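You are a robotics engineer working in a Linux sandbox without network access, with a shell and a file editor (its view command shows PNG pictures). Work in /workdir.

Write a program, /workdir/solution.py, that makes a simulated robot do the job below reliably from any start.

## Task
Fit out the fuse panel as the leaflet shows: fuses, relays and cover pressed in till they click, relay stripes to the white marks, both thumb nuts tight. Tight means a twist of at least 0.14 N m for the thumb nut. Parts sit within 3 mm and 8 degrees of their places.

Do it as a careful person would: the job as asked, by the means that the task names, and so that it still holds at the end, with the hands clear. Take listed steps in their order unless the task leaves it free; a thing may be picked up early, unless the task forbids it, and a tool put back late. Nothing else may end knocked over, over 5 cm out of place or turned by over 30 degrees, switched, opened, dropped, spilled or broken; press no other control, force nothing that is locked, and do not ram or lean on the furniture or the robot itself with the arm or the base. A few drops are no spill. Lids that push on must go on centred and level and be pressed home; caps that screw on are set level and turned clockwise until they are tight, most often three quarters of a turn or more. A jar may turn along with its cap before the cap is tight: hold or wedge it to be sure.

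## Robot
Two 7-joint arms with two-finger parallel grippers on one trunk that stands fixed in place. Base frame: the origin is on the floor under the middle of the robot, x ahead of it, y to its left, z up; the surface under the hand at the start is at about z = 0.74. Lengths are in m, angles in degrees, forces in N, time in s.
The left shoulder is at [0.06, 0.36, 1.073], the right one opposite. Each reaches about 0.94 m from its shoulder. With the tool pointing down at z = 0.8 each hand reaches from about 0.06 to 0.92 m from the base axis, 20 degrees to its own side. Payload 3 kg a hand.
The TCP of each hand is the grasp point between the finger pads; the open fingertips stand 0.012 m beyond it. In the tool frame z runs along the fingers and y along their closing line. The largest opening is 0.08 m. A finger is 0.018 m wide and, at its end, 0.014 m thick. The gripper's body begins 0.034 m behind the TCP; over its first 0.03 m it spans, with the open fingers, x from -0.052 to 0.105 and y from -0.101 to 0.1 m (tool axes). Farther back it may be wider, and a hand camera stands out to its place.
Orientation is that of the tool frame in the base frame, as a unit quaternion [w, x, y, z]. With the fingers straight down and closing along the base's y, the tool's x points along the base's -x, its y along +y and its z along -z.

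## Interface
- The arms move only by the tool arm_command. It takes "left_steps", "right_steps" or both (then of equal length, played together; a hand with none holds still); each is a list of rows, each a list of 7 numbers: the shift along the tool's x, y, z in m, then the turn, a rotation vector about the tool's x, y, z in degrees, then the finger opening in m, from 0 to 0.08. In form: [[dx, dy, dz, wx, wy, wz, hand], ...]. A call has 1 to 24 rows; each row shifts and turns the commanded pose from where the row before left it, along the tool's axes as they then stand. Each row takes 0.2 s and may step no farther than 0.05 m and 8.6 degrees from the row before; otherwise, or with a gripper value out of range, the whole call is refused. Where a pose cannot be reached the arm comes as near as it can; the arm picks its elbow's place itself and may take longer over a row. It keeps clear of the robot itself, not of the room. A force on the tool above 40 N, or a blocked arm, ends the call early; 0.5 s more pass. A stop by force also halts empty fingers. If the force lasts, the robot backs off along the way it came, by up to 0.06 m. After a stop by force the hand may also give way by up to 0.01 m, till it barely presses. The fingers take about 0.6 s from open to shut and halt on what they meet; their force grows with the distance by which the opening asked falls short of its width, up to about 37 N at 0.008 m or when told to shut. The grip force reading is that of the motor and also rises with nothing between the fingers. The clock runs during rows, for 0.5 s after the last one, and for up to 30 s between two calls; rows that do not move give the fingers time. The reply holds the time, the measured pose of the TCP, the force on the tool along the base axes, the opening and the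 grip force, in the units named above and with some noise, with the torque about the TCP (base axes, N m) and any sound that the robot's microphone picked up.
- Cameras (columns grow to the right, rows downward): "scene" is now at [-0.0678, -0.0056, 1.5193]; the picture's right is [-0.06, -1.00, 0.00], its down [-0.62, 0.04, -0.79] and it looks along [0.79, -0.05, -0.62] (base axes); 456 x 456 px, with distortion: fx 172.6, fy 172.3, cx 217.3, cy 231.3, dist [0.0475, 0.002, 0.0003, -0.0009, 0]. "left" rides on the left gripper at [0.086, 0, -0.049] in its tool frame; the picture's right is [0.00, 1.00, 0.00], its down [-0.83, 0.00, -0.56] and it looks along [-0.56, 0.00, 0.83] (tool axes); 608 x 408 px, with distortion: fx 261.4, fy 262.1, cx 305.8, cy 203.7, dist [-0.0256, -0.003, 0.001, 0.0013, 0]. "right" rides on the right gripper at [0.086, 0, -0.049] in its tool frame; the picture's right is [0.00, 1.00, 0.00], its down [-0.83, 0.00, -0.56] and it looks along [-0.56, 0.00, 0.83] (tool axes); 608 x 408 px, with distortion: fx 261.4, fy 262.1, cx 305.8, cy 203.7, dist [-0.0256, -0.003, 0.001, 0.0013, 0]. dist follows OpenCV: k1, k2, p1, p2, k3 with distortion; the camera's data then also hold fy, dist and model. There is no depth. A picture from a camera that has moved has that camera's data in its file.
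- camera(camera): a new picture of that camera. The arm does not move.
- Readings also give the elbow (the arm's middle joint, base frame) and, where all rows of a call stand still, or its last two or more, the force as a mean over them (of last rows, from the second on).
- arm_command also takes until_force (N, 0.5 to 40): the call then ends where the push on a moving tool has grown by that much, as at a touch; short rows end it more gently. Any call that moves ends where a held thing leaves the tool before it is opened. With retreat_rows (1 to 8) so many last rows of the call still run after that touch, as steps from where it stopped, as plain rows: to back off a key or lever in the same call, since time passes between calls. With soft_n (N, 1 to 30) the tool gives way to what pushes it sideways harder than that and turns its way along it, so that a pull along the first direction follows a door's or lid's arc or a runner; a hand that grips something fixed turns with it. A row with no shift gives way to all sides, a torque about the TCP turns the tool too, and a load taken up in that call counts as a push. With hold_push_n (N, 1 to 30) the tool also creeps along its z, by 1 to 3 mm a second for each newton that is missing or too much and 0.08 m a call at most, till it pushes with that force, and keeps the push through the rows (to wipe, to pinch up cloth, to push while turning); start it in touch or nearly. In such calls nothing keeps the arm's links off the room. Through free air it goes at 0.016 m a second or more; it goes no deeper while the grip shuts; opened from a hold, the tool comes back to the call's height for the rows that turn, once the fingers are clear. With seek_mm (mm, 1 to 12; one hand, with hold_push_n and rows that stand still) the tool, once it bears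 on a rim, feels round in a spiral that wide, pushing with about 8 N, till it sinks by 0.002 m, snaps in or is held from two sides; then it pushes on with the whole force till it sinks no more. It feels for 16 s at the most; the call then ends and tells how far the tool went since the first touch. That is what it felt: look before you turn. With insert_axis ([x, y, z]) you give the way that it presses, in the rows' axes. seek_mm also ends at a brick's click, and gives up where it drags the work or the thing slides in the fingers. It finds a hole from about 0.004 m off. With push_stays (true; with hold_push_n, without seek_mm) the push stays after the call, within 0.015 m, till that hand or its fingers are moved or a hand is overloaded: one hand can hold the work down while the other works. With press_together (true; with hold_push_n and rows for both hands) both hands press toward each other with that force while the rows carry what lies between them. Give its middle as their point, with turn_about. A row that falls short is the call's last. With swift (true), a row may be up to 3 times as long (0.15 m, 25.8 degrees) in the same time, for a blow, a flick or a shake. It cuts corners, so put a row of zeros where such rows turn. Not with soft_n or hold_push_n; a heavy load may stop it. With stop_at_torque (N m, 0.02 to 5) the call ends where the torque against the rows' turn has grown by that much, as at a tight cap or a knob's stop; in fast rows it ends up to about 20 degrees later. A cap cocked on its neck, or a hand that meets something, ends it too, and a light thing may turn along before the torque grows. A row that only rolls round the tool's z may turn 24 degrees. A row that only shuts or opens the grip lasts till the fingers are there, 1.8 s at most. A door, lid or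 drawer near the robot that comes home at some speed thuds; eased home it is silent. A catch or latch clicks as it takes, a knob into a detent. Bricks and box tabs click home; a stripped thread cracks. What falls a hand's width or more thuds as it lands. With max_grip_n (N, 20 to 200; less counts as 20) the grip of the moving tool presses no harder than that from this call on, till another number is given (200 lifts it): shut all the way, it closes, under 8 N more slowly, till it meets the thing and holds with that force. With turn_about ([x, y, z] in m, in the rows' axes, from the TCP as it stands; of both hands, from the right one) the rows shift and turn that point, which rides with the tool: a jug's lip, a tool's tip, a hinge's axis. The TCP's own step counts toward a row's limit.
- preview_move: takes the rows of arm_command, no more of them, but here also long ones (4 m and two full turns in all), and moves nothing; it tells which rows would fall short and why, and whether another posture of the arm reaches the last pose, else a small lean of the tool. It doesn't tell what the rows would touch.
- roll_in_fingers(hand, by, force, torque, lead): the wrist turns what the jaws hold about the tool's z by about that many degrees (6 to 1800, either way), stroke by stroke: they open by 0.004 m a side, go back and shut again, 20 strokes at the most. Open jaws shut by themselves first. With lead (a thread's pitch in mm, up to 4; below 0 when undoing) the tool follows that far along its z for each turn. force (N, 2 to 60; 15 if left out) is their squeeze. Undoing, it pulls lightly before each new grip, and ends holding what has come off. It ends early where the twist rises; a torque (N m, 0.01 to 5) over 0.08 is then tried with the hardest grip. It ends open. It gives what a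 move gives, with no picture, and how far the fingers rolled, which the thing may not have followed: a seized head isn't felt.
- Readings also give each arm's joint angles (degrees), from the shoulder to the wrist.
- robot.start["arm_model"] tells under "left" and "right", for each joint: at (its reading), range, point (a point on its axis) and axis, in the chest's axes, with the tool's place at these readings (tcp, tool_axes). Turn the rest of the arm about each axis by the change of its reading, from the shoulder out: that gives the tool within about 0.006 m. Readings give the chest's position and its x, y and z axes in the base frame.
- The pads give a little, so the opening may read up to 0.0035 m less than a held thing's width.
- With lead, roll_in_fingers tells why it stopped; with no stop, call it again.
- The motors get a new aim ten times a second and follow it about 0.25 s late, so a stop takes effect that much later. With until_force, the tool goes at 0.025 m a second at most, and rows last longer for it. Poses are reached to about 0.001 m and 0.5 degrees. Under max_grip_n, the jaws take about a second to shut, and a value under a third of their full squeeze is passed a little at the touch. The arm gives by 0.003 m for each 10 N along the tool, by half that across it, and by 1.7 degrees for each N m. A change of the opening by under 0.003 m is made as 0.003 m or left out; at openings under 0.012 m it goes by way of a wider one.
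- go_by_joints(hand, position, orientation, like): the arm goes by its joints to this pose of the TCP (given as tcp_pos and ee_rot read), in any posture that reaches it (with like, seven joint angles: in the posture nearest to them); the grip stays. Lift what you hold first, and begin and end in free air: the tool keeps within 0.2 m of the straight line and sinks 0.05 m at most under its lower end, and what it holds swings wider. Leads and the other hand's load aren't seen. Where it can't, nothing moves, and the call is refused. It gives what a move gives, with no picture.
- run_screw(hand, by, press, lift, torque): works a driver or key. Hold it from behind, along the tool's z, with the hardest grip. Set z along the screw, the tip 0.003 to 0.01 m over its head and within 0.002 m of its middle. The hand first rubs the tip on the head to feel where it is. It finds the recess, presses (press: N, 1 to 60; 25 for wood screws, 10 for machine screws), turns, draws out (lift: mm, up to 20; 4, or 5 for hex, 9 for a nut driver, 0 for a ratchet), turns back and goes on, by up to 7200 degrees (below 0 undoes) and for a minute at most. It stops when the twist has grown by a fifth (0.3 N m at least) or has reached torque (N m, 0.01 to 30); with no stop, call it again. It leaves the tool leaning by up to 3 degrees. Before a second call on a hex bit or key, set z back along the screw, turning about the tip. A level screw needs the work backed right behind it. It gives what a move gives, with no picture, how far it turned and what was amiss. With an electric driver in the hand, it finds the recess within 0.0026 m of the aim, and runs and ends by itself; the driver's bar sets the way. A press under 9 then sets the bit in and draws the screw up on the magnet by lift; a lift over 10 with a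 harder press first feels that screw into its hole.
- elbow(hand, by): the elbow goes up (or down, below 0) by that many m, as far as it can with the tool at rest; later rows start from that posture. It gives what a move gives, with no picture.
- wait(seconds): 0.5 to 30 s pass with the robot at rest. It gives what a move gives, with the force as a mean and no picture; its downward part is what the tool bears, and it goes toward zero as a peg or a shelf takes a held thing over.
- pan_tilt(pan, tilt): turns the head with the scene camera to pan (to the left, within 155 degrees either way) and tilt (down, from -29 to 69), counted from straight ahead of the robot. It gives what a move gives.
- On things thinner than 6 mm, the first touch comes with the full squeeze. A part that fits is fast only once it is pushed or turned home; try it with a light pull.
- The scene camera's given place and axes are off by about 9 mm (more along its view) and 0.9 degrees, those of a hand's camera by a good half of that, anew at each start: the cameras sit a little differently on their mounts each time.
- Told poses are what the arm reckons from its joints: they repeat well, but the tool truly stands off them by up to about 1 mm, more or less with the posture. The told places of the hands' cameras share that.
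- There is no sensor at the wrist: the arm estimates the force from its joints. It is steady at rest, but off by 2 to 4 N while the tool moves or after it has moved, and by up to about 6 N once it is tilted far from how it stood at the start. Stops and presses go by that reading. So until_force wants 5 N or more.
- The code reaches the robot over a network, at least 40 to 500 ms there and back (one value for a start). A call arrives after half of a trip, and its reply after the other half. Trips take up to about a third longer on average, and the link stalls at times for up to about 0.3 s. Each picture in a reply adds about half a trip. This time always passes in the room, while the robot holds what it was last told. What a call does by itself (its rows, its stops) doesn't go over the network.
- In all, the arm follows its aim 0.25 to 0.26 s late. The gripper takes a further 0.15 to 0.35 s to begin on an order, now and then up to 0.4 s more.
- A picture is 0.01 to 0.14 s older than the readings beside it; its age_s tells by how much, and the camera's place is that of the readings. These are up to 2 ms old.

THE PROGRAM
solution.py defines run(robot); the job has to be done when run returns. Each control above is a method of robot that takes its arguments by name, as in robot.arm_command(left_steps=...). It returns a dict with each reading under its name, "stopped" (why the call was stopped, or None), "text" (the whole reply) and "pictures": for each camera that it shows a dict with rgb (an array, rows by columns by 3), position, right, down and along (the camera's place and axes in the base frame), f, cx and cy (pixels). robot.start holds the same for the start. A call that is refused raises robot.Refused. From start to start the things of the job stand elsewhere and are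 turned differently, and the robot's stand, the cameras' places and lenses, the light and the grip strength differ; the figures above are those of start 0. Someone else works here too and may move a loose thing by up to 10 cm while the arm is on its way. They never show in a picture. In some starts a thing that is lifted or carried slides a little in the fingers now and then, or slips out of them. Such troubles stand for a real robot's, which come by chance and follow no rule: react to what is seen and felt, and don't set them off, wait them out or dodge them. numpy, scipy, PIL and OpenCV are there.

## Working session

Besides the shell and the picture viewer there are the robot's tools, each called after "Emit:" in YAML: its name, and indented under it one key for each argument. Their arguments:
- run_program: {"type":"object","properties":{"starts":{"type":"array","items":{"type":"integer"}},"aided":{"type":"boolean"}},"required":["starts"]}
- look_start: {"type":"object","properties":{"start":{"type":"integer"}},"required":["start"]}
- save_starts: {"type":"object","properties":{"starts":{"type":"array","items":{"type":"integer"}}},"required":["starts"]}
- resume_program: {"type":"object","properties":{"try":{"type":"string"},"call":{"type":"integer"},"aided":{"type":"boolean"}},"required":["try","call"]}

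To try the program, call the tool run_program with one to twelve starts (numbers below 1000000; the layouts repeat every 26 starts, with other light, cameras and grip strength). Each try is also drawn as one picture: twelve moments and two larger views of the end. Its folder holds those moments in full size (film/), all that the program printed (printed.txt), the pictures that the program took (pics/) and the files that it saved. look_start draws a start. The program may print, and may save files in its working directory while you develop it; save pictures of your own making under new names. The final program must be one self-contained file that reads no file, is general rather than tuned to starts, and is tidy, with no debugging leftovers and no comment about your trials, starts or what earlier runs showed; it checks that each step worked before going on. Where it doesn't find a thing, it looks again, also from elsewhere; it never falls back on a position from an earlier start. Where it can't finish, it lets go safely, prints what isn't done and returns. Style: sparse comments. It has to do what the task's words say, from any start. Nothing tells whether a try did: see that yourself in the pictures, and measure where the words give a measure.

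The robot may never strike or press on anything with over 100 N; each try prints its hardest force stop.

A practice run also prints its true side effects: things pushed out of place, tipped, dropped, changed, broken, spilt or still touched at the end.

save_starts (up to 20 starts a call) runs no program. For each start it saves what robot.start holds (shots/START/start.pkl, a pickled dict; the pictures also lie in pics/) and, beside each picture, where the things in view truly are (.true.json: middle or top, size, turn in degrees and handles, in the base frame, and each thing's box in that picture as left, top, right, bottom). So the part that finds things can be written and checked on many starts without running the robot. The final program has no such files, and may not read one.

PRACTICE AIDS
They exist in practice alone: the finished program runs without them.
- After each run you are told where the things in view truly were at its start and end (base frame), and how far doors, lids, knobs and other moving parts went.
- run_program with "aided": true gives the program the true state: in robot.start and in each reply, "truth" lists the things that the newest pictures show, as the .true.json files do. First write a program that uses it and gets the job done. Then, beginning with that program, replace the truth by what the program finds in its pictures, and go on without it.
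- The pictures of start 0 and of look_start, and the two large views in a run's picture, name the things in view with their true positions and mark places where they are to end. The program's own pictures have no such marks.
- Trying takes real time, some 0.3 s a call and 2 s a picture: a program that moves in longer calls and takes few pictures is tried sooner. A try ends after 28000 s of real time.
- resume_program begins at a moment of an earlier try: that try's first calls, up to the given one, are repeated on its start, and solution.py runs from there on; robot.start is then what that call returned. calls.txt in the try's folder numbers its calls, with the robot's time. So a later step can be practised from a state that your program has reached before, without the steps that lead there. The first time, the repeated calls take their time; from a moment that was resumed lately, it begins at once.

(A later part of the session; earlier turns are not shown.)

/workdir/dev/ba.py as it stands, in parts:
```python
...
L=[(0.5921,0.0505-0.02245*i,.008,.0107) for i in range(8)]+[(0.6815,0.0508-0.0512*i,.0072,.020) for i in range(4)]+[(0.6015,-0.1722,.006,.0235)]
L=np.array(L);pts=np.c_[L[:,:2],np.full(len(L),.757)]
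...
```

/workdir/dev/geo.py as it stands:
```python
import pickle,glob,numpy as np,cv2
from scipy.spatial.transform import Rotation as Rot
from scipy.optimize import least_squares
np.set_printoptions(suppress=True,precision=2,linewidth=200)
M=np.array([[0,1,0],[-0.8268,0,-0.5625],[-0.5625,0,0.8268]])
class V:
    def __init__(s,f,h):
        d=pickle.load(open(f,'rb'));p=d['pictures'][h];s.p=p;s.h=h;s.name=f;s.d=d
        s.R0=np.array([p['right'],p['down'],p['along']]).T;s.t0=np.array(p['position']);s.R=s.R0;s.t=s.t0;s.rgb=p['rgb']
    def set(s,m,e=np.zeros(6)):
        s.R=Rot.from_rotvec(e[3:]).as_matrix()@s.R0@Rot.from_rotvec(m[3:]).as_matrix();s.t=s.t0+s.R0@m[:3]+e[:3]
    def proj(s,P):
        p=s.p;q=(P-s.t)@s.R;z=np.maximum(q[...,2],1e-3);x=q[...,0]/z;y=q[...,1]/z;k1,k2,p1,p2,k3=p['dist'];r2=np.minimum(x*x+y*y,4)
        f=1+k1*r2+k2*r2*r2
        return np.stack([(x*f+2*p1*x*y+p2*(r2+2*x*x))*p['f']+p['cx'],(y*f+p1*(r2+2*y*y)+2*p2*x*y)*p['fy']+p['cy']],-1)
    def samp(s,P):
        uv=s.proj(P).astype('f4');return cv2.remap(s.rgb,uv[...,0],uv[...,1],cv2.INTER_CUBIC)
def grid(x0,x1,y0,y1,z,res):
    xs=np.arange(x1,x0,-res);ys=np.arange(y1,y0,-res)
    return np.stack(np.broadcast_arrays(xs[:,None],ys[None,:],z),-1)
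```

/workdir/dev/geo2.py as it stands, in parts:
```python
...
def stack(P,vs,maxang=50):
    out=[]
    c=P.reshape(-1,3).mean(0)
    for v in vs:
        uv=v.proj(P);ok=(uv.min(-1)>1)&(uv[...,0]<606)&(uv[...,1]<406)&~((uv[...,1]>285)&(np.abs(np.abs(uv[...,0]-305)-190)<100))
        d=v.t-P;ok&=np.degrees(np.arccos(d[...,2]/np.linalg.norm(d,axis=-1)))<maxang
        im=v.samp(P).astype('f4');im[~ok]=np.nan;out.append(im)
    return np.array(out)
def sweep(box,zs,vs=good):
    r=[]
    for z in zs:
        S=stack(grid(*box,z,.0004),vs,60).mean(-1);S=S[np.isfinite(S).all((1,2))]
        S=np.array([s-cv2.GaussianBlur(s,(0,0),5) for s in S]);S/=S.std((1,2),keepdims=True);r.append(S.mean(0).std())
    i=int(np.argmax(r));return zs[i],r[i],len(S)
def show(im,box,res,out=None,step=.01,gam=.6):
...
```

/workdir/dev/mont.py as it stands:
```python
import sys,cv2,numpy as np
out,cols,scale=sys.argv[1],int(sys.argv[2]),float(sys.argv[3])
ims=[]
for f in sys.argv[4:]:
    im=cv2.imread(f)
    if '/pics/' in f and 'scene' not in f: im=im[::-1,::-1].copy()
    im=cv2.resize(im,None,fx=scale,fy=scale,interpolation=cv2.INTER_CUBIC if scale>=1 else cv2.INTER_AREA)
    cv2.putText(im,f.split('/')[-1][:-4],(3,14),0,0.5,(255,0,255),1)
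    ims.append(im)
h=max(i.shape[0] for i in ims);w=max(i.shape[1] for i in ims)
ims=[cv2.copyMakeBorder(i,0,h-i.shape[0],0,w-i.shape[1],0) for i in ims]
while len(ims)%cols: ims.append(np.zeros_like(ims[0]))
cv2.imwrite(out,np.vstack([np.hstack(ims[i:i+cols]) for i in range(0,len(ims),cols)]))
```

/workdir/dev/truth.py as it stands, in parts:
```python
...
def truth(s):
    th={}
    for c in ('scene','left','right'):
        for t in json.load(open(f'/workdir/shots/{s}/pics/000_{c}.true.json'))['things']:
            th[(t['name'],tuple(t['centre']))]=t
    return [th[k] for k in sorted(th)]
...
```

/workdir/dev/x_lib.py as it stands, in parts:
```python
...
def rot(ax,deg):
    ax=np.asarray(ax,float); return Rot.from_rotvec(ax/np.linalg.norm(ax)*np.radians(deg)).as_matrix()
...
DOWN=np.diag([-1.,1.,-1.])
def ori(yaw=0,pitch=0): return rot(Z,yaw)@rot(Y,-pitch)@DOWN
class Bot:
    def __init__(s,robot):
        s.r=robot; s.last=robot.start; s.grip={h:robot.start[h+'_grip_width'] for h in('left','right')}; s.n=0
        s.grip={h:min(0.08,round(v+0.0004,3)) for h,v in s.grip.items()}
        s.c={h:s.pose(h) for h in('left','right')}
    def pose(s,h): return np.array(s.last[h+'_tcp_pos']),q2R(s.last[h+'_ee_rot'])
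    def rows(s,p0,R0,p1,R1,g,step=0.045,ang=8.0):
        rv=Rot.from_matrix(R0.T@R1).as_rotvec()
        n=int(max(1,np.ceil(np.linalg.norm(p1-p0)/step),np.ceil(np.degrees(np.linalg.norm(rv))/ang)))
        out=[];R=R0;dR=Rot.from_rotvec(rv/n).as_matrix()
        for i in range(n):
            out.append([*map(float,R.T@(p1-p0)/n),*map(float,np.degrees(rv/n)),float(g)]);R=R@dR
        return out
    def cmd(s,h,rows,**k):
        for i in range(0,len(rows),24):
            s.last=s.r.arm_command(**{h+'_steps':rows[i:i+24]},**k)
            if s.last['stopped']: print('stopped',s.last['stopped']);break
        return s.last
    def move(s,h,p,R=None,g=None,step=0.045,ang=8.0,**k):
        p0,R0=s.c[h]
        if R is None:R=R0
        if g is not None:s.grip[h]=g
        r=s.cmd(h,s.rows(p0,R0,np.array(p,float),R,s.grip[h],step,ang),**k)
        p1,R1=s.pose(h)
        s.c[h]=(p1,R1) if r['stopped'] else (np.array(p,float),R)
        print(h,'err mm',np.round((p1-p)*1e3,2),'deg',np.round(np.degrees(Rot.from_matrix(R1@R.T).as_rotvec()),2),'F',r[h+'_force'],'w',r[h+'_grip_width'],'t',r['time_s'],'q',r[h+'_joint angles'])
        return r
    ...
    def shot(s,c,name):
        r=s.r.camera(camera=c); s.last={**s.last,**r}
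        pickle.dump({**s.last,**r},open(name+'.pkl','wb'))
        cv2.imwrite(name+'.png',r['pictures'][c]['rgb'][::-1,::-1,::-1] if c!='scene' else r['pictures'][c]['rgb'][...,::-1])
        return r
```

View /workdir/tmp/m.png

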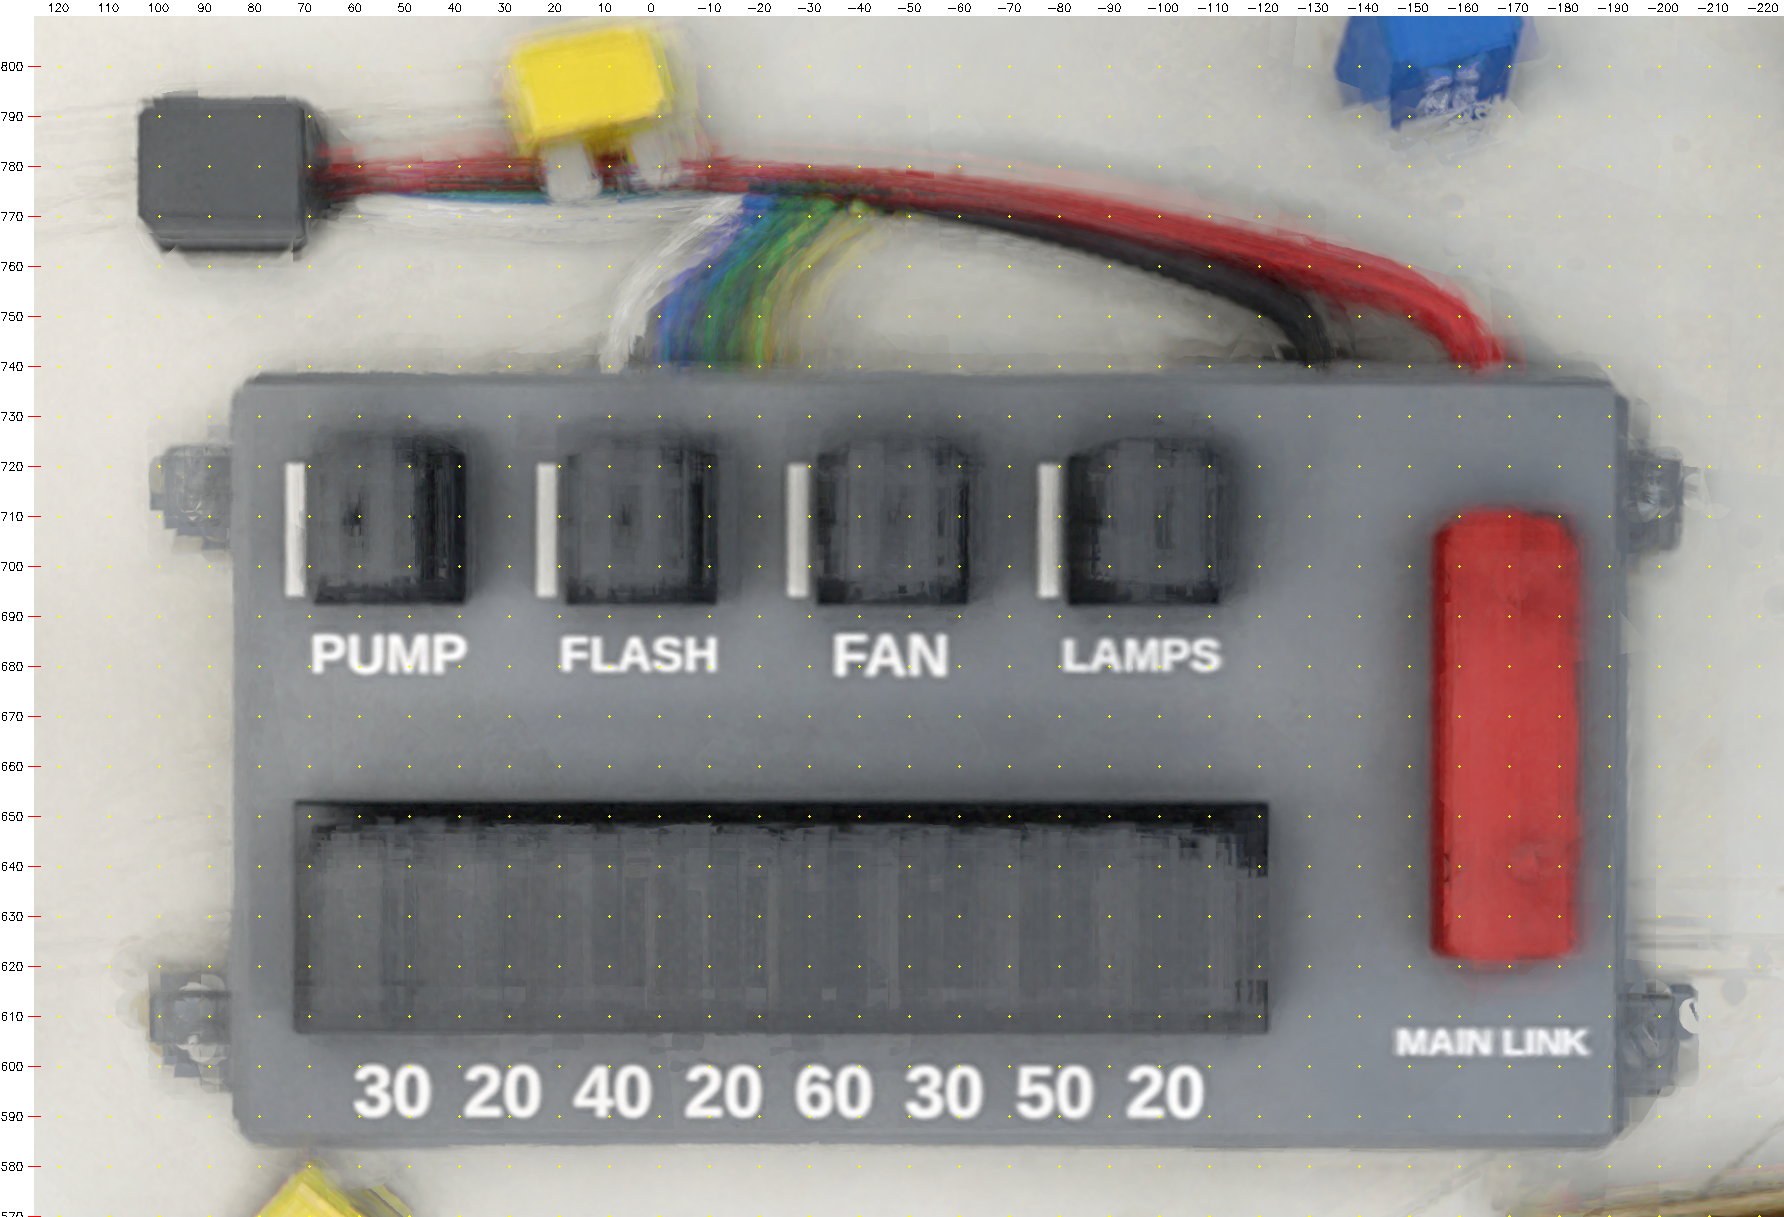

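```bash
cd /workdir; cat > tmp/g2.py <<'E'
import sys,warnings;sys.path.insert(0,'dev');warnings.simplefilter('ignore')
from geo2 import *
zs=np.arange(.730,.745,.00025)
for n,b in dict(table=(.53,.57,-.05,.02),t2=(.76,.82,.11,.17),t3=(.50,.56,-.19,-.14)).items(): print(n,sweep(b,zs))
zs=np.arange(.76,.795,.00025)
for n,b in dict(block=(.615,.645,-.05,.0),sock=(.70,.718,-.005,.012),stud=(.638,.646,-.173,-.165),stud2=(.684,.694,-.173,-.165)).items(): print(n,sweep(b,zs))
ims=[]
b=(.6,.66,-.125,.075);ims.append(show(np.nanmedian(stack(grid(*b,.770,.000125),good,35),0),b,.000125,step=.005,gam=.5))
b=(.685,.73,-.125,.075);ims.append(show(np.nanmedian(stack(grid(*b,.768,.000125),good,35),0),b,.000125,step=.005,gam=.5))
cv2.imwrite('tmp/m.png',np.vstack(ims))
b=(.61,.72,-.19,-.15)
ims=[show(np.nanmedian(stack(grid(*b,z,.000125),good,60),0),b,.000125,step=.005,gam=.8) for z in(.766,.768,.77,.78,.784)]
cv2.imwrite('tmp/m2.png',np.hstack(ims))
E
python3 tmp/g2.py
```

```text
table (np.float64(0.7374999999999992), np.float32(0.8856038), 16)
t2 (np.float64(0.7374999999999992), np.float32(0.84990185), 4)
t3 (np.float64(0.7422499999999986), np.float32(0.70224106), 5)
block (np.float64(0.7702499999999989), np.float32(0.8291076), 16)
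sock (np.float64(0.7682499999999991), np.float32(0.8500462), 19)
stud (np.float64(0.7752499999999983), np.float32(0.7167854), 10)
stud2 (np.float64(0.7702499999999989), np.float32(0.7105802), 13)
```

View /workdir/tmp/m.png

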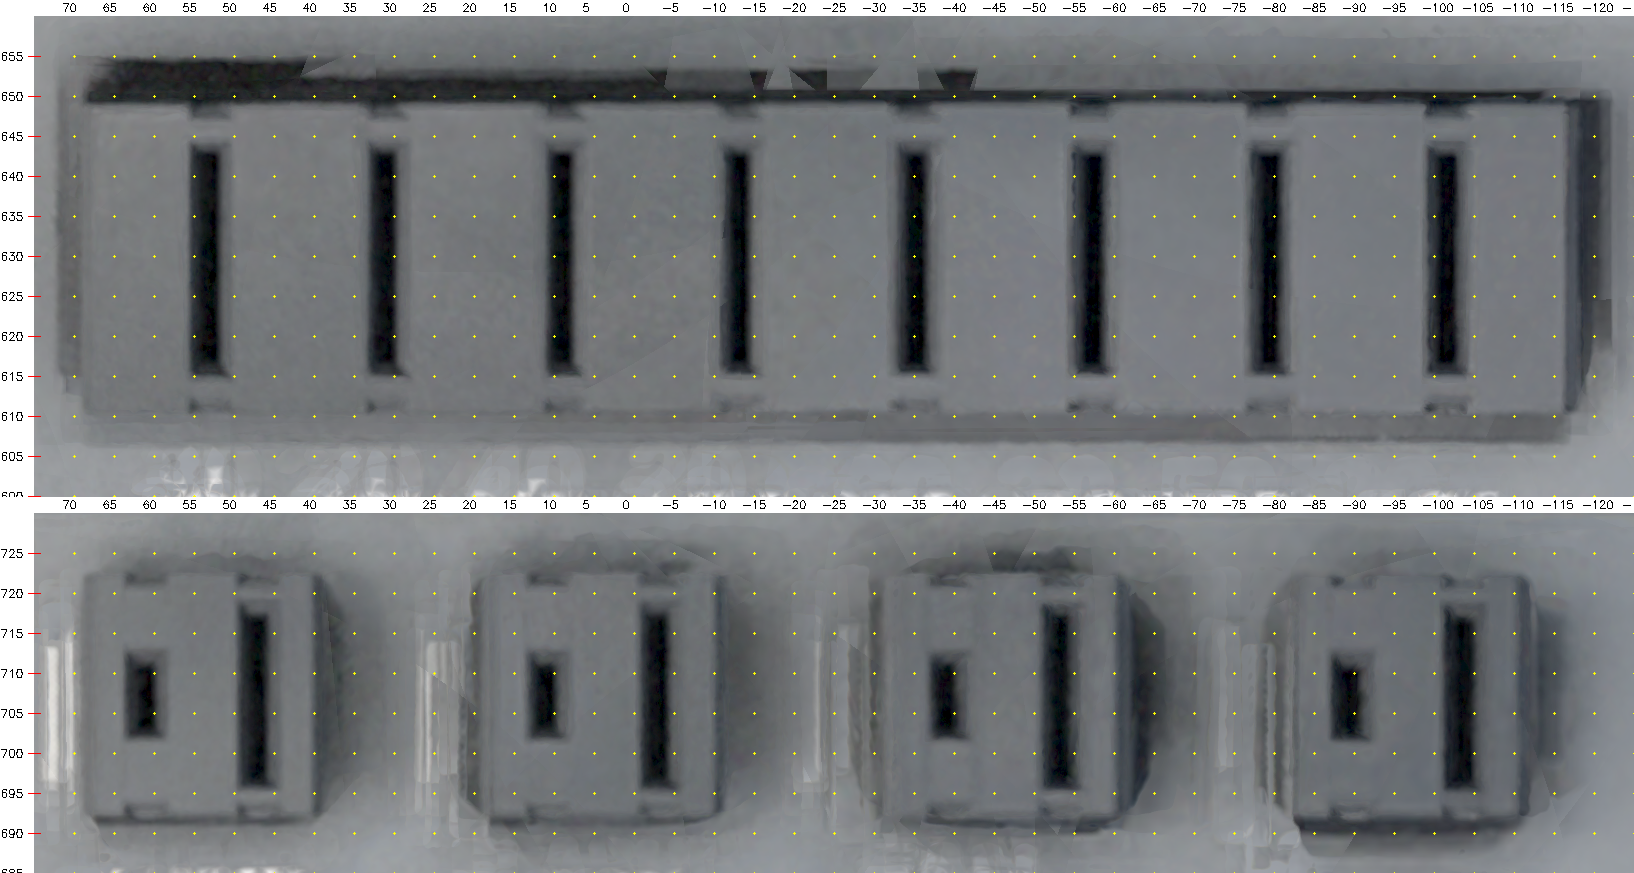

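View /workdir/tmp/m2.png

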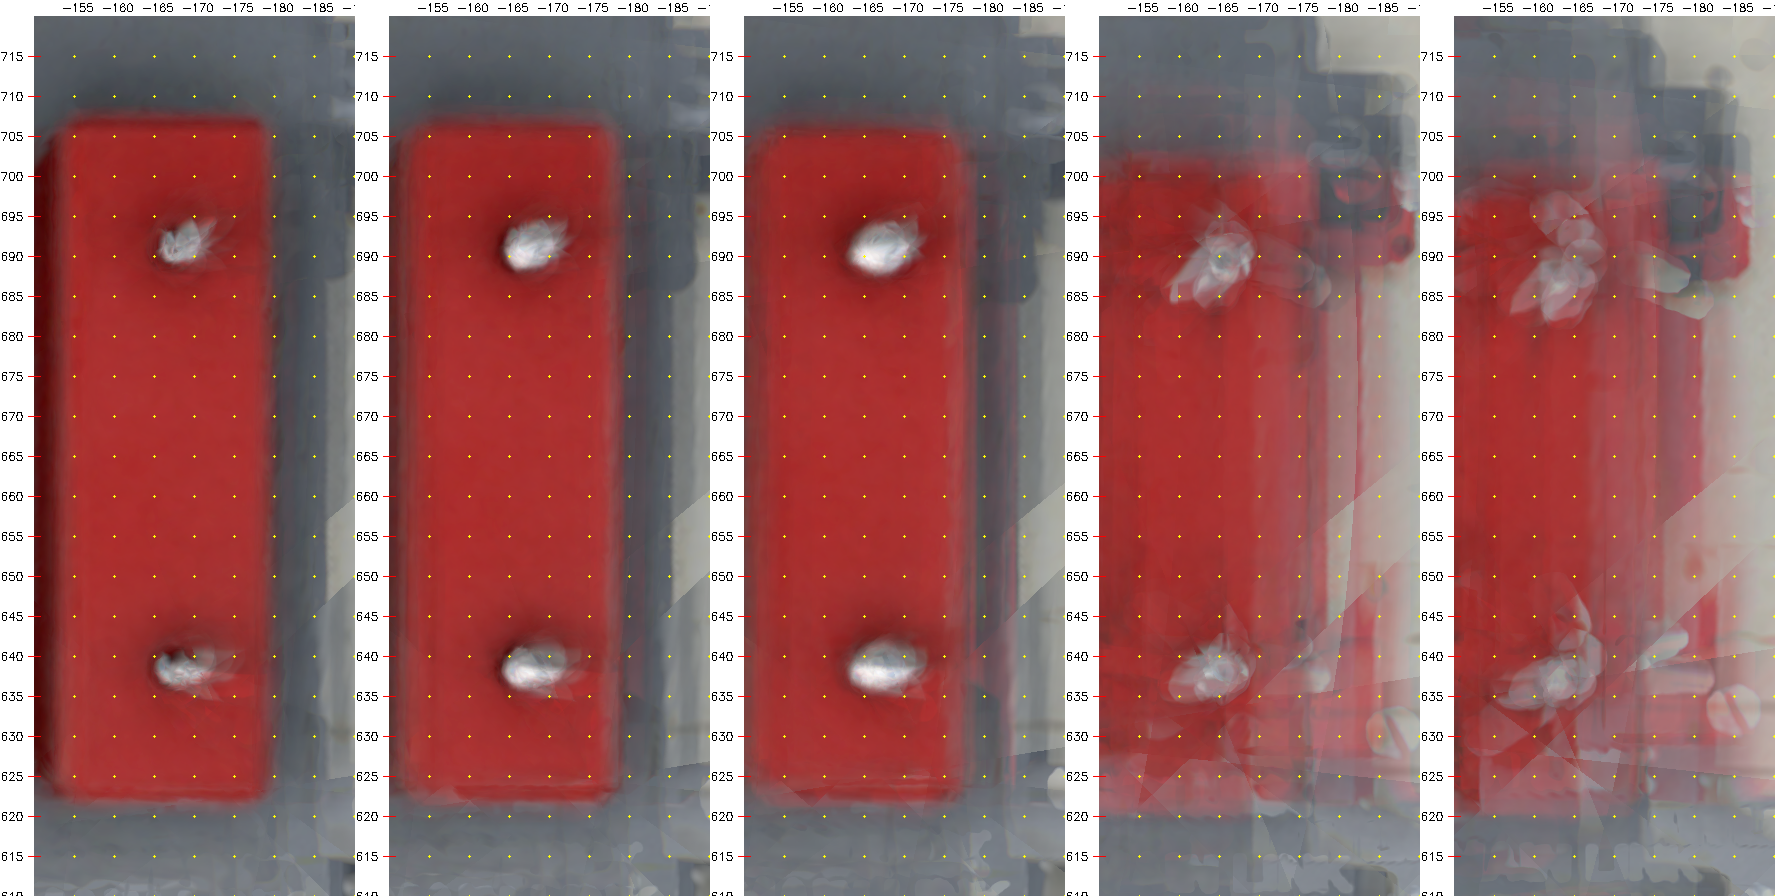

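```bash
cd /workdir
python3 - <<'E'
s=open('/workdir/dev/x_lib.py').read()
s=s.replace("s.c[h]=(p1,R1) if r['stopped'] else","far=np.linalg.norm(p1-p)>.012 or np.linalg.norm(R1-R)>.06\n        if far and not r['stopped']: print('FAR',head(r))\n        s.c[h]=(p1,R1) if r['stopped'] or far else")
s=s.replace("class Bot:","def head(r): return ' | '.join(l for l in r['text'].split('\\n') if not l.startswith(('left_','right_','chest','head','time_s','left joints','right joints')))\nclass Bot:")
s=s.replace("        return r\n    def look","        if head(r): print('   >>',head(r))\n        return r\n    def hand(s,h,g,**k):\n        s.grip[h]=g; r=s.cmd(h,[[0,0,0,0,0,0,g]],**k); print(h,'grip',g,r[h+'_grip_width'],r[h+'_grip_force'],r[h+'_force'],head(r)); return r\n    def truth(s,name,near):\n        T=[t for t in s.last['truth'] if t['name']==name]\n        t=min(T,key=lambda t:np.linalg.norm(np.array(t['centre'])-near)) if T else None\n        print('   truth',t and (t['centre'],t['yaw'],t['tilt'],t['foot_top_z'])); return t\n    def look")
s=s.replace(",'q',r[h+'_joint angles']",",'q',np.round(r[h+'_joint angles']).astype(int).tolist()")
open('/workdir/dev/x_lib.py','w').write(s)
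E
cat > dev/x4.py <<'E'
def run(robot):
    b=Bot(robot); A=np.array
    M=A([[0,1,0],[-0.8268,0,-0.5625],[-0.5625,0,0.8268]])
    def static(h,n):
        b.last=robot.wait(seconds=1.5); r=b.shot(h,n); p=r['pictures'][h]; R=A([p['right'],p['down'],p['along']]).T@M
        print('   mount',np.round(R.T@(p['position']-b.last[h+'_tcp_pos'])*1e3,2),b.last[h+'_tcp_pos'])
    c=A([0.552,0.069,0.7445]); d=rot(Z,139)@X; RA=ori(-41); p=c+d*0.003+Z*0.009
    b.move('left',p+Z*.04,RA,g=0.045); static('left','a0')
    b.move('left',p,RA,step=.02); static('left','a1')
    b.hand('left',0.0); b.shot('left','a2')
    b.move('left',p+Z*.06); b.shot('left','a3'); b.truth('yellow fuse',p)
    H=A([0.48,0,0.87]); RA=rot(X,-45)@ori(-90); RB=rot(X,53)@ori(90)
    b.move('left',H,RA); static('left','a4')
    top=H+RA@A([-0.020,0,0.009]); pb=top-RB@A([0,0,0.003])
    b.move('right',pb-RB[:,2]*0.06,RB,g=0.045); static('right','b0')
    p0,R0=b.c['right']
    print(robot.preview_move(right_steps=b.rows(p0,R0,pb,RB,.045,step=.01))['text'])
    b.move('right',pb-RB[:,2]*0.025,RB,step=.02); b.shot('right','b1'); b.shot('left','a5')
    b.move('right',pb,RB,step=.01); static('right','b2'); b.shot('left','a6'); b.shot('scene','s0')
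    b.hand('right',0.0); print(b.last['left_force'],b.last['right_force'])
    b.hand('left',0.045); b.move('left',H-RA[:,2]*.05); b.shot('right','b3'); b.shot('left','a7')
    b.move('left',[0.48,0.2,0.95])
    RI=rot(X,8)@ori(90); s=A([0.6297,-0.0239+.077-.022,0.7725])
    pi=s+Z*(0.034)-RI[:,2]*.003
    b.move('right',pi+Z*.03,RI); b.shot('right','b4')
    b.move('right',pi+Z*.004,RI); static('right','b5'); b.truth('yellow fuse',s)
    for i in range(9):
        b.move('right',pi-Z*.002*(i+1),RI)
    b.shot('right','b6'); b.truth('yellow fuse',s)
    b.hand('right',0.045); b.move('right',pi+Z*.03,RI); b.shot('right','b7'); b.truth('yellow fuse',s)
    r=robot.preview_move(right_steps=[[0,0,0,0,0,0,.08],[0.3,0.3,0,0,0,0,.08]]); print(r)
E
cat dev/x_lib.py dev/x4.py > solution.py
```

```text
(no output)
```

Emit:
run_program:
  starts: [0]
  aided: true

```text
start 0: the program ran to its end; ended at 58 s after 50 calls; force stops 0; side effects: none; picture: runs/007_start0/film.png
truly, at the start (base frame, m): copper link middle [0.556, -0.226, 0.755], turned 7.0 degrees; green fuse middle [0.492, 0.102, 0.744], turned -103.0 degrees; yellow fuse middle [0.795, 0.011, 0.749], turned -16.0 degrees; orange fuse middle [0.525, 0.2, 0.744], turned -134.0 degrees; yellow fuse middle [0.45, -0.047, 0.744], turned -106.0 degrees; blue fuse middle [0.464, 0.201, 0.744], turned 6.0 degrees; green fuse middle [0.53, -0.112, 0.744], turned 139.0 degrees; red fuse middle [0.491, 0.023, 0.744], turned 84.0 degrees; yellow fuse middle [0.552, 0.069, 0.744], turned 139.0 degrees; black relay middle [0.796, -0.27, 0.753], turned -111.0 degrees; blue relay middle [0.814, -0.154, 0.753], turned 15.0 degrees; black relay middle [0.674, -0.44, 0.753], turned 157.0 degrees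; brown relay middle [0.879, -0.38, 0.753], turned -90.0 degrees; thumb nut middle [0.533, -0.365, 0.746], turned -87.0 degrees; thumb nut middle [0.768, -0.4, 0.746], turned 92.0 degrees; fuse cover middle [0.668, 0.388, 0.76], turned -3.0 degrees
truly, at the end (base frame, m): copper link middle [0.556, -0.226, 0.755], turned 7.0 degrees; green fuse middle [0.492, 0.102, 0.744], turned -103.0 degrees; yellow fuse middle [0.795, 0.011, 0.749], turned -16.0 degrees; orange fuse middle [0.525, 0.2, 0.744], turned -134.0 degrees; yellow fuse middle [0.45, -0.047, 0.744], turned -106.0 degrees; blue fuse middle [0.464, 0.201, 0.744], turned 6.0 degrees; green fuse middle [0.53, -0.112, 0.744], turned 139.0 degrees; red fuse middle [0.491, 0.023, 0.744], turned 84.0 degrees; yellow fuse middle [0.63, 0.03, 0.779], turned 90.0 degrees; black relay middle [0.796, -0.27, 0.753], turned -111.0 degrees; blue relay middle [0.814, -0.154, 0.753], turned 15.0 degrees; black relay middle [0.674, -0.44, 0.753], turned 157.0 degrees; brown relay middle [0.879, -0.38, 0.753], turned -90.0 degrees; thumb nut middle [0.533, -0.365, 0.746], turned -87.0 degrees; thumb nut middle [0.768, -0.4, 0.746], turned 92.0 degrees; fuse cover middle [0.668, 0.388, 0.76], turned -3.0 degrees
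.7] w 0.0449 t 57.6 q [54, 43, -24, 96, 33, 43, -78]
   truth ([0.63, 0.03, 0.779], 90.0, 0, [0.762, 0.796])
{'stopped': None, 'text': 'every row is in reach', 'every row is in reach': '', 'truth': [{'name': 'copper link', 'centre': [0.556, -0.226, 0.755], 'size': [0.02, 0.076, 0.003], 'yaw': 7.0, 'tilt': 0, 'foot_top_z': [0.754, 0.757]}, {'name': 'green fuse', 'centre': [0.492, 0.102, 0.744], 'size': [0.009, 0.029, 0.034], 'yaw': -103.0, 'tilt': 88, 'foot_top_z': [0.739, 0.749]}, {'name': 'yellow fuse', 'centre': [0.795, 0.011, 0.749], 'size': [0.009, 0.029, 0.034], 'yaw': -16.0, 'tilt': 100, 'foot_top_z': [0.74, 0.758]}, {'name': 'orange fuse', 'centre': [0.525, 0.2, 0.744], 'size': [0.009, 0.029, 0.034], 'yaw': -134.0, 'tilt': 88, 'foot_top_z': [0.739, 0.749]}, {'name': 'yellow fuse', 'centre': [0.45, -0.047, 0.744], 'size': [0.009, 0.029, 0.034], 'yaw': -106.0, 'tilt': 88, 'foot_top_z': [0.739, 0.749]}, {'name': 'blue fuse', 'centre': [0.464, 0.201, 0.744], 'size': [0.009, 0.029, 0.034], 'yaw': 6.0, 'tilt': 88, 'foot_top_z': [0.739, 0.749]}, {'name': 'green fuse', 'centre': [0.53, -0.112, 0.744], 'size': [0.009, 0.029, 0.034], 'yaw': 139.0, 'tilt': 88, 'foot_top_z': [0.739, 0.749]}, {'name': 'red fuse', 'centre': [0.491, 0.023, 0.744], 'size': [0.009, 0.029, 0.034], 'yaw': 84.0, 'tilt': 88, 'foot_top_z': [0.739, 0.749]}, {'name': 'yellow fuse', 'centre': [0.63, 0.03, 0.779], 'size': [0.009, 0.029, 0.034], 'yaw': 90.0, 'tilt': 0, 'foot_top_z': [0.762, 0.796]}, {'name': 'black relay', 'centre': [0.796, -0.27, 0.753], 'size': [0.026, 0.026, 0.036], 'yaw': -111.0, 'tilt': 90, 'foot_top_z': [0.74, 0.766]}, {'name': 'blue relay', 'centre': [0.814, -0.154, 0.753], 'size': [0.026, 0.026, 0.036], 'yaw': 15.0, 'tilt': 90, 'foot_top_z': [0.74, 0.766]}, {'name': 'black relay', 'centre':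 [0.674, -0.44, 0.753], 'size': [0.026, 0.026, 0.036], 'yaw': 157.0, 'tilt': 90, 'foot_top_z': [0.74, 0.766]}, {'name': 'brown relay', 'centre': [0.879, -0.38, 0.753], 'size': [0.026, 0.026, 0.036], 'yaw': -90.0, 'tilt': 90, 'foot_top_z': [0.74, 0.766]}, {'name': 'thumb nut', 'centre': [0.533, -0.365, 0.746], 'size': [0.021, 0.021, 0.013], 'yaw': -87.0, 'tilt': 0, 'foot_top_z': [0.74, 0.753]}, {'name': 'thumb nut', 'centre': [0.768, -0.4, 0.746], 'size': [0.021, 0.021, 0.013], 'yaw': 92.0, 'tilt': 0, 'foot_top_z': [0.74, 0.753]}, {'name': 'fuse cover', 'centre': [0.668, 0.388, 0.76], 'size': [0.193, 0.045, 0.04], 'yaw': -3.0, 'tilt': 0, 'foot_top_z': [0.74, 0.78]}], 'pictures': {}}
```

```bash
cd /workdir; R=$(ls -d runs/*|tail -1); echo $R; cut -c1-260 $R/printed.txt | head -28; python3 dev/mont.py tmp/m.png 3 1.0 $R/a[13567].png $R/b[1-7].png
```

```text
runs/007_start0
left err mm [-0.44  0.13 -0.3 ] deg [0.12 0.32 0.29] F [-0.6, -1.4, 1.7] w 0.0449 t 2.0 q [21, 31, 9, 122, -10, 28, -3]
   mount [ 86.66   0.64 -47.89] [0.5495, 0.0713, 0.7937]
left err mm [ 0.06  0.23 -0.  ] deg [0.12 0.32 0.4 ] F [0.3, -0.4, 2.8] w 0.0449 t 6.3 q [22, 36, 8, 120, -11, 24, -2]
   mount [ 86.89   0.53 -47.66] [0.5495, 0.0714, 0.7536]
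left grip 0.0 0.0267 37.4 [1.1, -0.3, 2.6] 
left err mm [0.06 0.63 0.7 ] deg [0.12 0.32 0.14] F [1.2, -0.9, 1.6] w 0.0267 t 12.4 q [20, 28, 10, 123, -9, 30, -4]
   truth ([0.552, 0.069, 0.805], 139.0, 88, [0.8, 0.81])
left err mm [0.2 0.4 0.6] deg [-0.    0.14  0.12] F [-2.1, -2.0, 0.6] w 0.0267 t 15.6 q [-36, 49, 65, 141, -8, 0, -69]
   mount [ 87.19  -0.41 -48.84] [0.4801, 0.0003, 0.8704]
right err mm [-0.5   0.12  0.81] deg [ 0.02 -0.04  0.25] F [1.1, 0.5, 0.3] w 0.0449 t 21.6 q [33, 8, -9, 140, 87, 48, -139]
   mount [ 86.66   0.43 -49.56] [0.4795, -0.071, 0.9163]
every row is in reach
right err mm [-1.   -0.03  0.17] deg [-0.09  0.15  0.07] F [2.1, 0.0, -0.2] w 0.0449 t 25.6 q [34, 12, -7, 138, 92, 46, -141]
right err mm [-0.8   0.    0.32] deg [-0.09  0.15  0.07] F [2.3, -0.5, -0.1] w 0.0449 t 27.8 q [35, 16, -5, 135, 95, 45, -142]
   mount [ 86.61   0.23 -49.46] [0.4791, -0.0224, 0.8796]
right grip 0.0 0.0281 36.7 [4.9, -0.6, 0.1] 
[-4.1, -1.6, 0.1] [4.9, -0.6, 0.1]
left grip 0.045 0.0449 0.2 [-1.1, -1.9, -0.4] 
left err mm [-0.4   0.24  0.34] deg [0.1  0.03 0.07] F [-0.7, -1.0, -0.1] w 0.0449 t 35.7 q [-48, 47, 73, 145, -8, 6, -69]
left err mm [ 0.7 -0.7  0.6] deg [0.1  0.03 0.07] F [-0.5, -0.7, 0.8] w 0.0449 t 38.9 q [-88, 50, 90, 152, -12, 27, -78]
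right err mm [-0.7   0.82 -0.47] deg [-0.05 -0.02  0.24] F [0.7, -0.1, 0.5] w 0.0281 t 41.0 q [54, 43, -24, 96, 33, 44, -78]
right err mm [-1.1   0.82  0.63] deg [ 0.03 -0.1   0.24] F [1.8, 0.4, 0.9] w 0.0281 t 42.3 q [53, 45, -22, 95, 34, 42, -78]
   mount [ 86.52   0.33 -48.88] [0.6285, 0.0312, 0.8138]
   truth ([0.628, 0.031, 0.794], 90.0, 2, [0.777, 0.811])
right err mm [-0.5   0.72  0.73] deg [-0.05 -0.02  0.24] F [1.8, -0.1, 2.0] w 0.0281 t 46.0 q [53, 46, -22, 95, 34, 41, -78]
right err mm [0.   0.62 2.13] deg [ 0.03 -0.09  0.08] F [3.3, 0.9, 4.3] w 0.0281 t 46.9 q [54, 46, -23, 95, 36, 42, -79]
right err mm [0.   0.92 2.03] deg [ 0.03 -0.26  0.23] F [2.6, 0.5, 3.7] w 0.0281 t 47.9 q [54, 47, -23, 95, 36, 41, -79]
right err mm [-0.1   0.62  3.13] deg [ 0.03 -0.26  0.23] F [1.8, 0.3, 5.9] w 0.0281 t 48.9 q [54, 47, -23, 95, 36, 41, -79]
```

View /workdir/tmp/m.png

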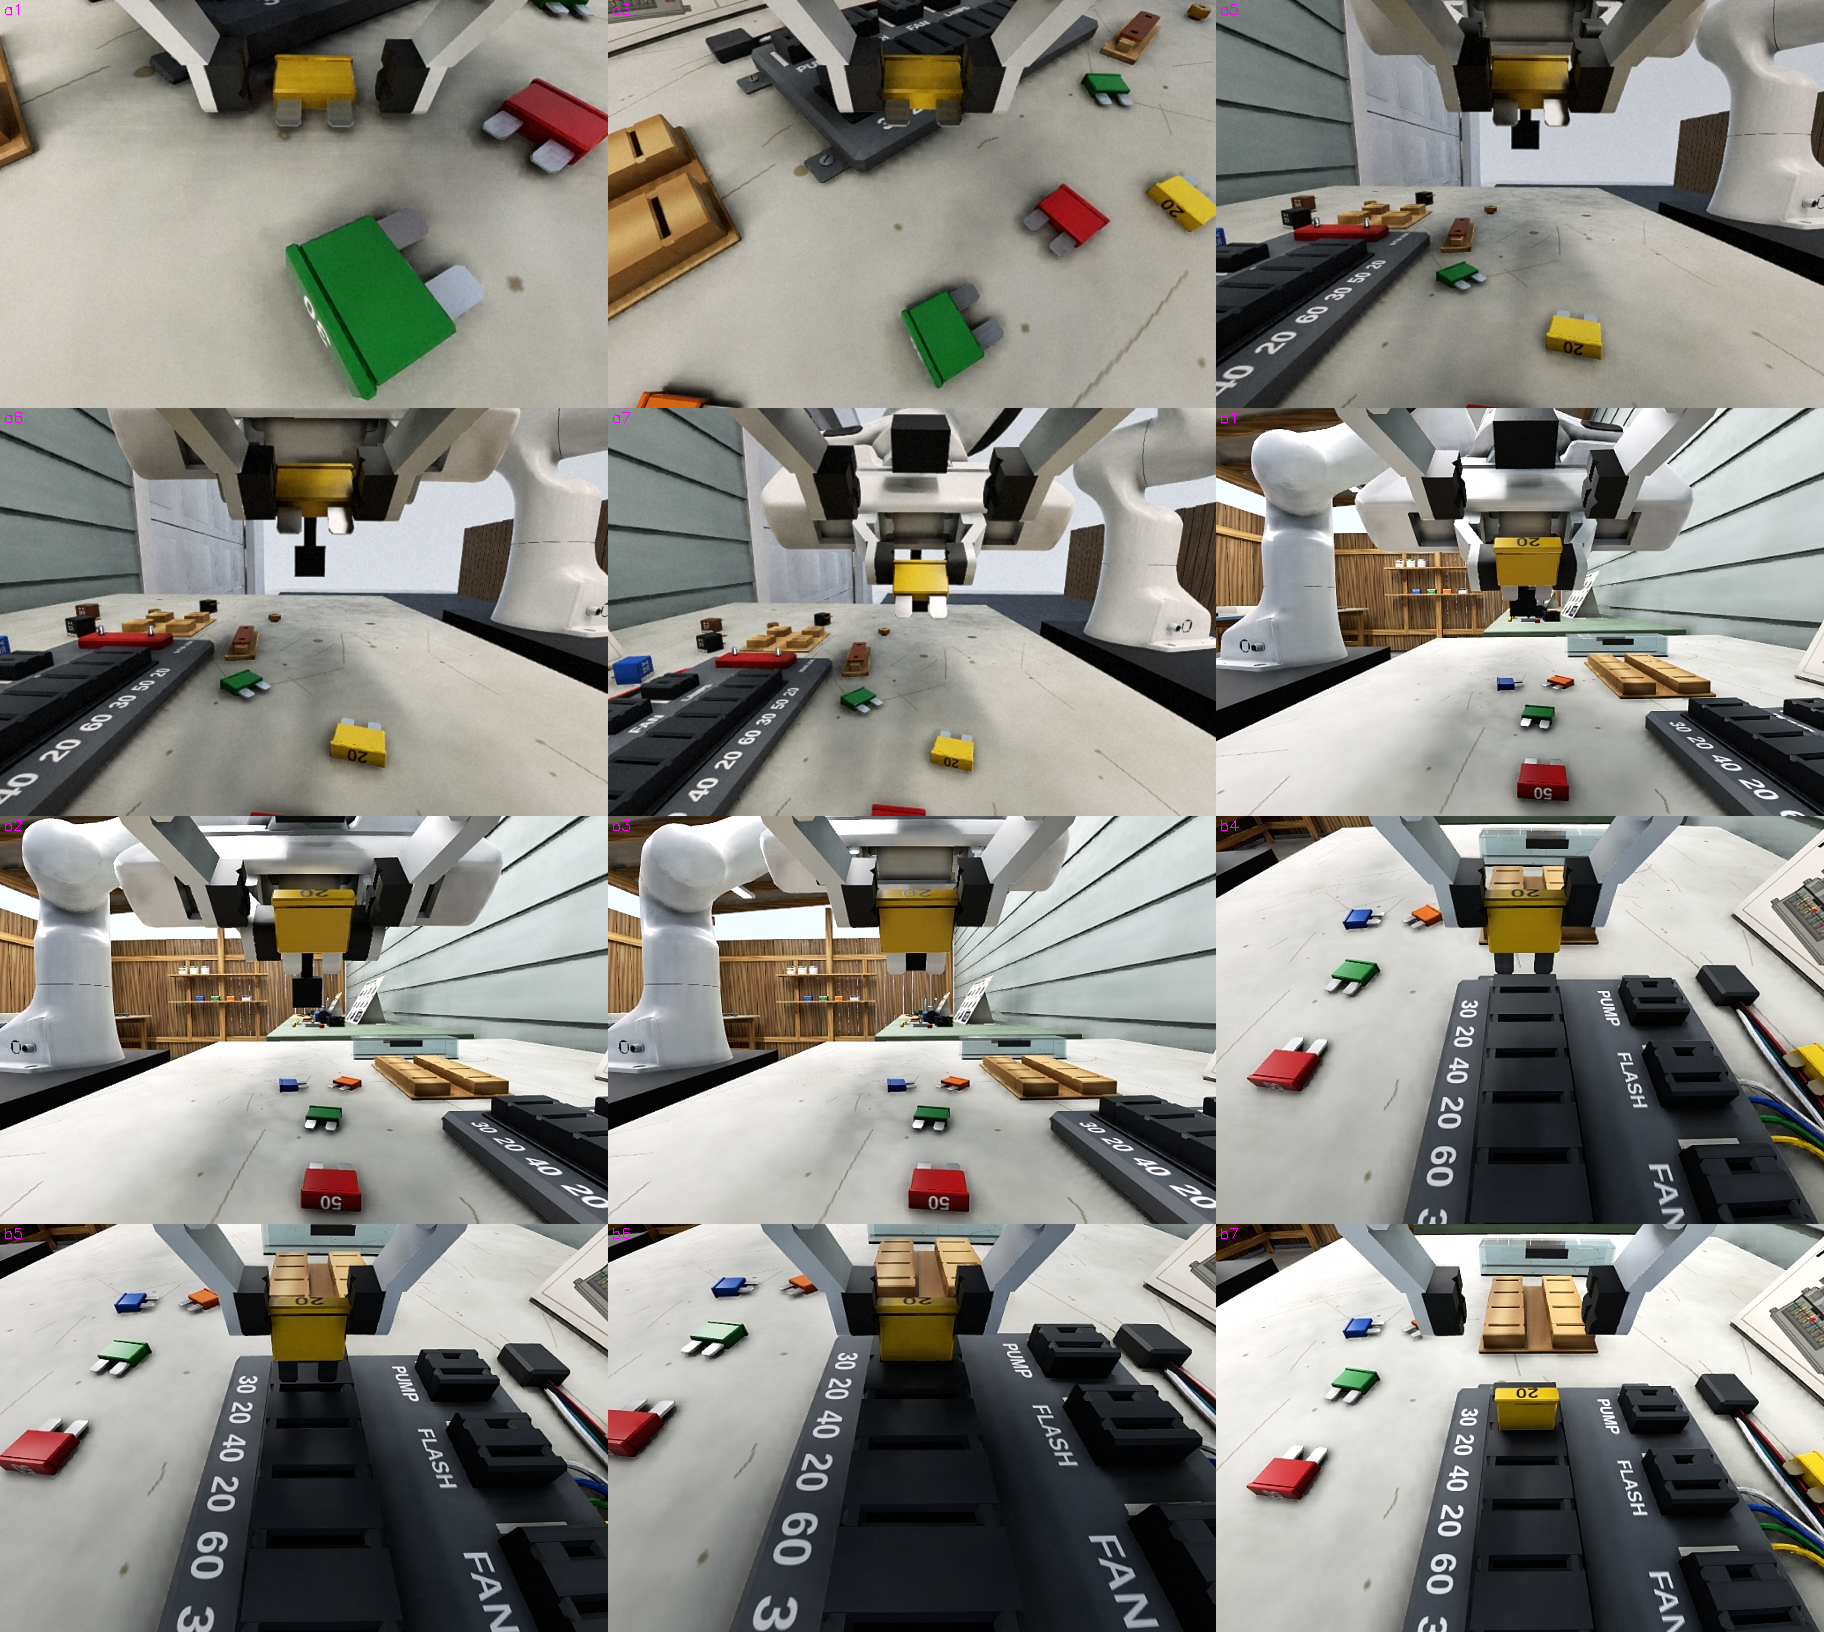

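```bash
cd /workdir
cut -c1-230 runs/007_start0/printed.txt | sed -n 29,42p
```

```text
right err mm [-0.1   0.72  4.23] deg [ 0.11 -0.18  0.23] F [0.8, -0.4, 8.2] w 0.0281 t 49.9 q [54, 47, -23, 95, 36, 41, -79]
right err mm [0.2  0.62 5.53] deg [ 0.11 -0.18  0.23] F [0.0, -1.0, 10.4] w 0.0281 t 50.9 q [53, 47, -23, 95, 36, 41, -79]
right err mm [0.5  0.62 6.73] deg [ 0.11 -0.18  0.23] F [-0.6, -1.6, 12.4] w 0.0281 t 51.8 q [53, 47, -23, 94, 36, 41, -79]
right err mm [0.9  0.42 5.43] deg [ 0.11 -0.18  0.23] F [0.7, -1.9, 10.7] w 0.0281 t 52.8 q [53, 48, -22, 94, 36, 41, -80]
   >> heard: snap
right err mm [0.9  0.42 7.43] deg [ 0.19 -0.09  0.16] F [1.5, -1.9, 12.8] w 0.0281 t 53.8 q [53, 48, -22, 94, 36, 41, -80]
   truth ([0.63, 0.03, 0.779], 90.0, 3, [0.761, 0.796])
right grip 0.045 0.0449 0.0 [1.9, -0.2, 0.4] 
right err mm [-0.9  -0.18 -0.37] deg [ 0.19 -0.09  0.16] F [2.3, 1.1, -0.7] w 0.0449 t 57.6 q [54, 43, -24, 96, 33, 43, -78]
   truth ([0.63, 0.03, 0.779], 90.0, 0, [0.762, 0.796])
{'stopped': None, 'text': 'every row is in reach', 'every row is in reach': '', 'truth': [{'name': 'copper link', 'centre': [0.556, -0.226, 0.755], 'size': [0.02, 0.076, 0.003], 'yaw': 7.0, 'tilt': 0, 'foot_top_z': [0.754, 0.757]}
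```

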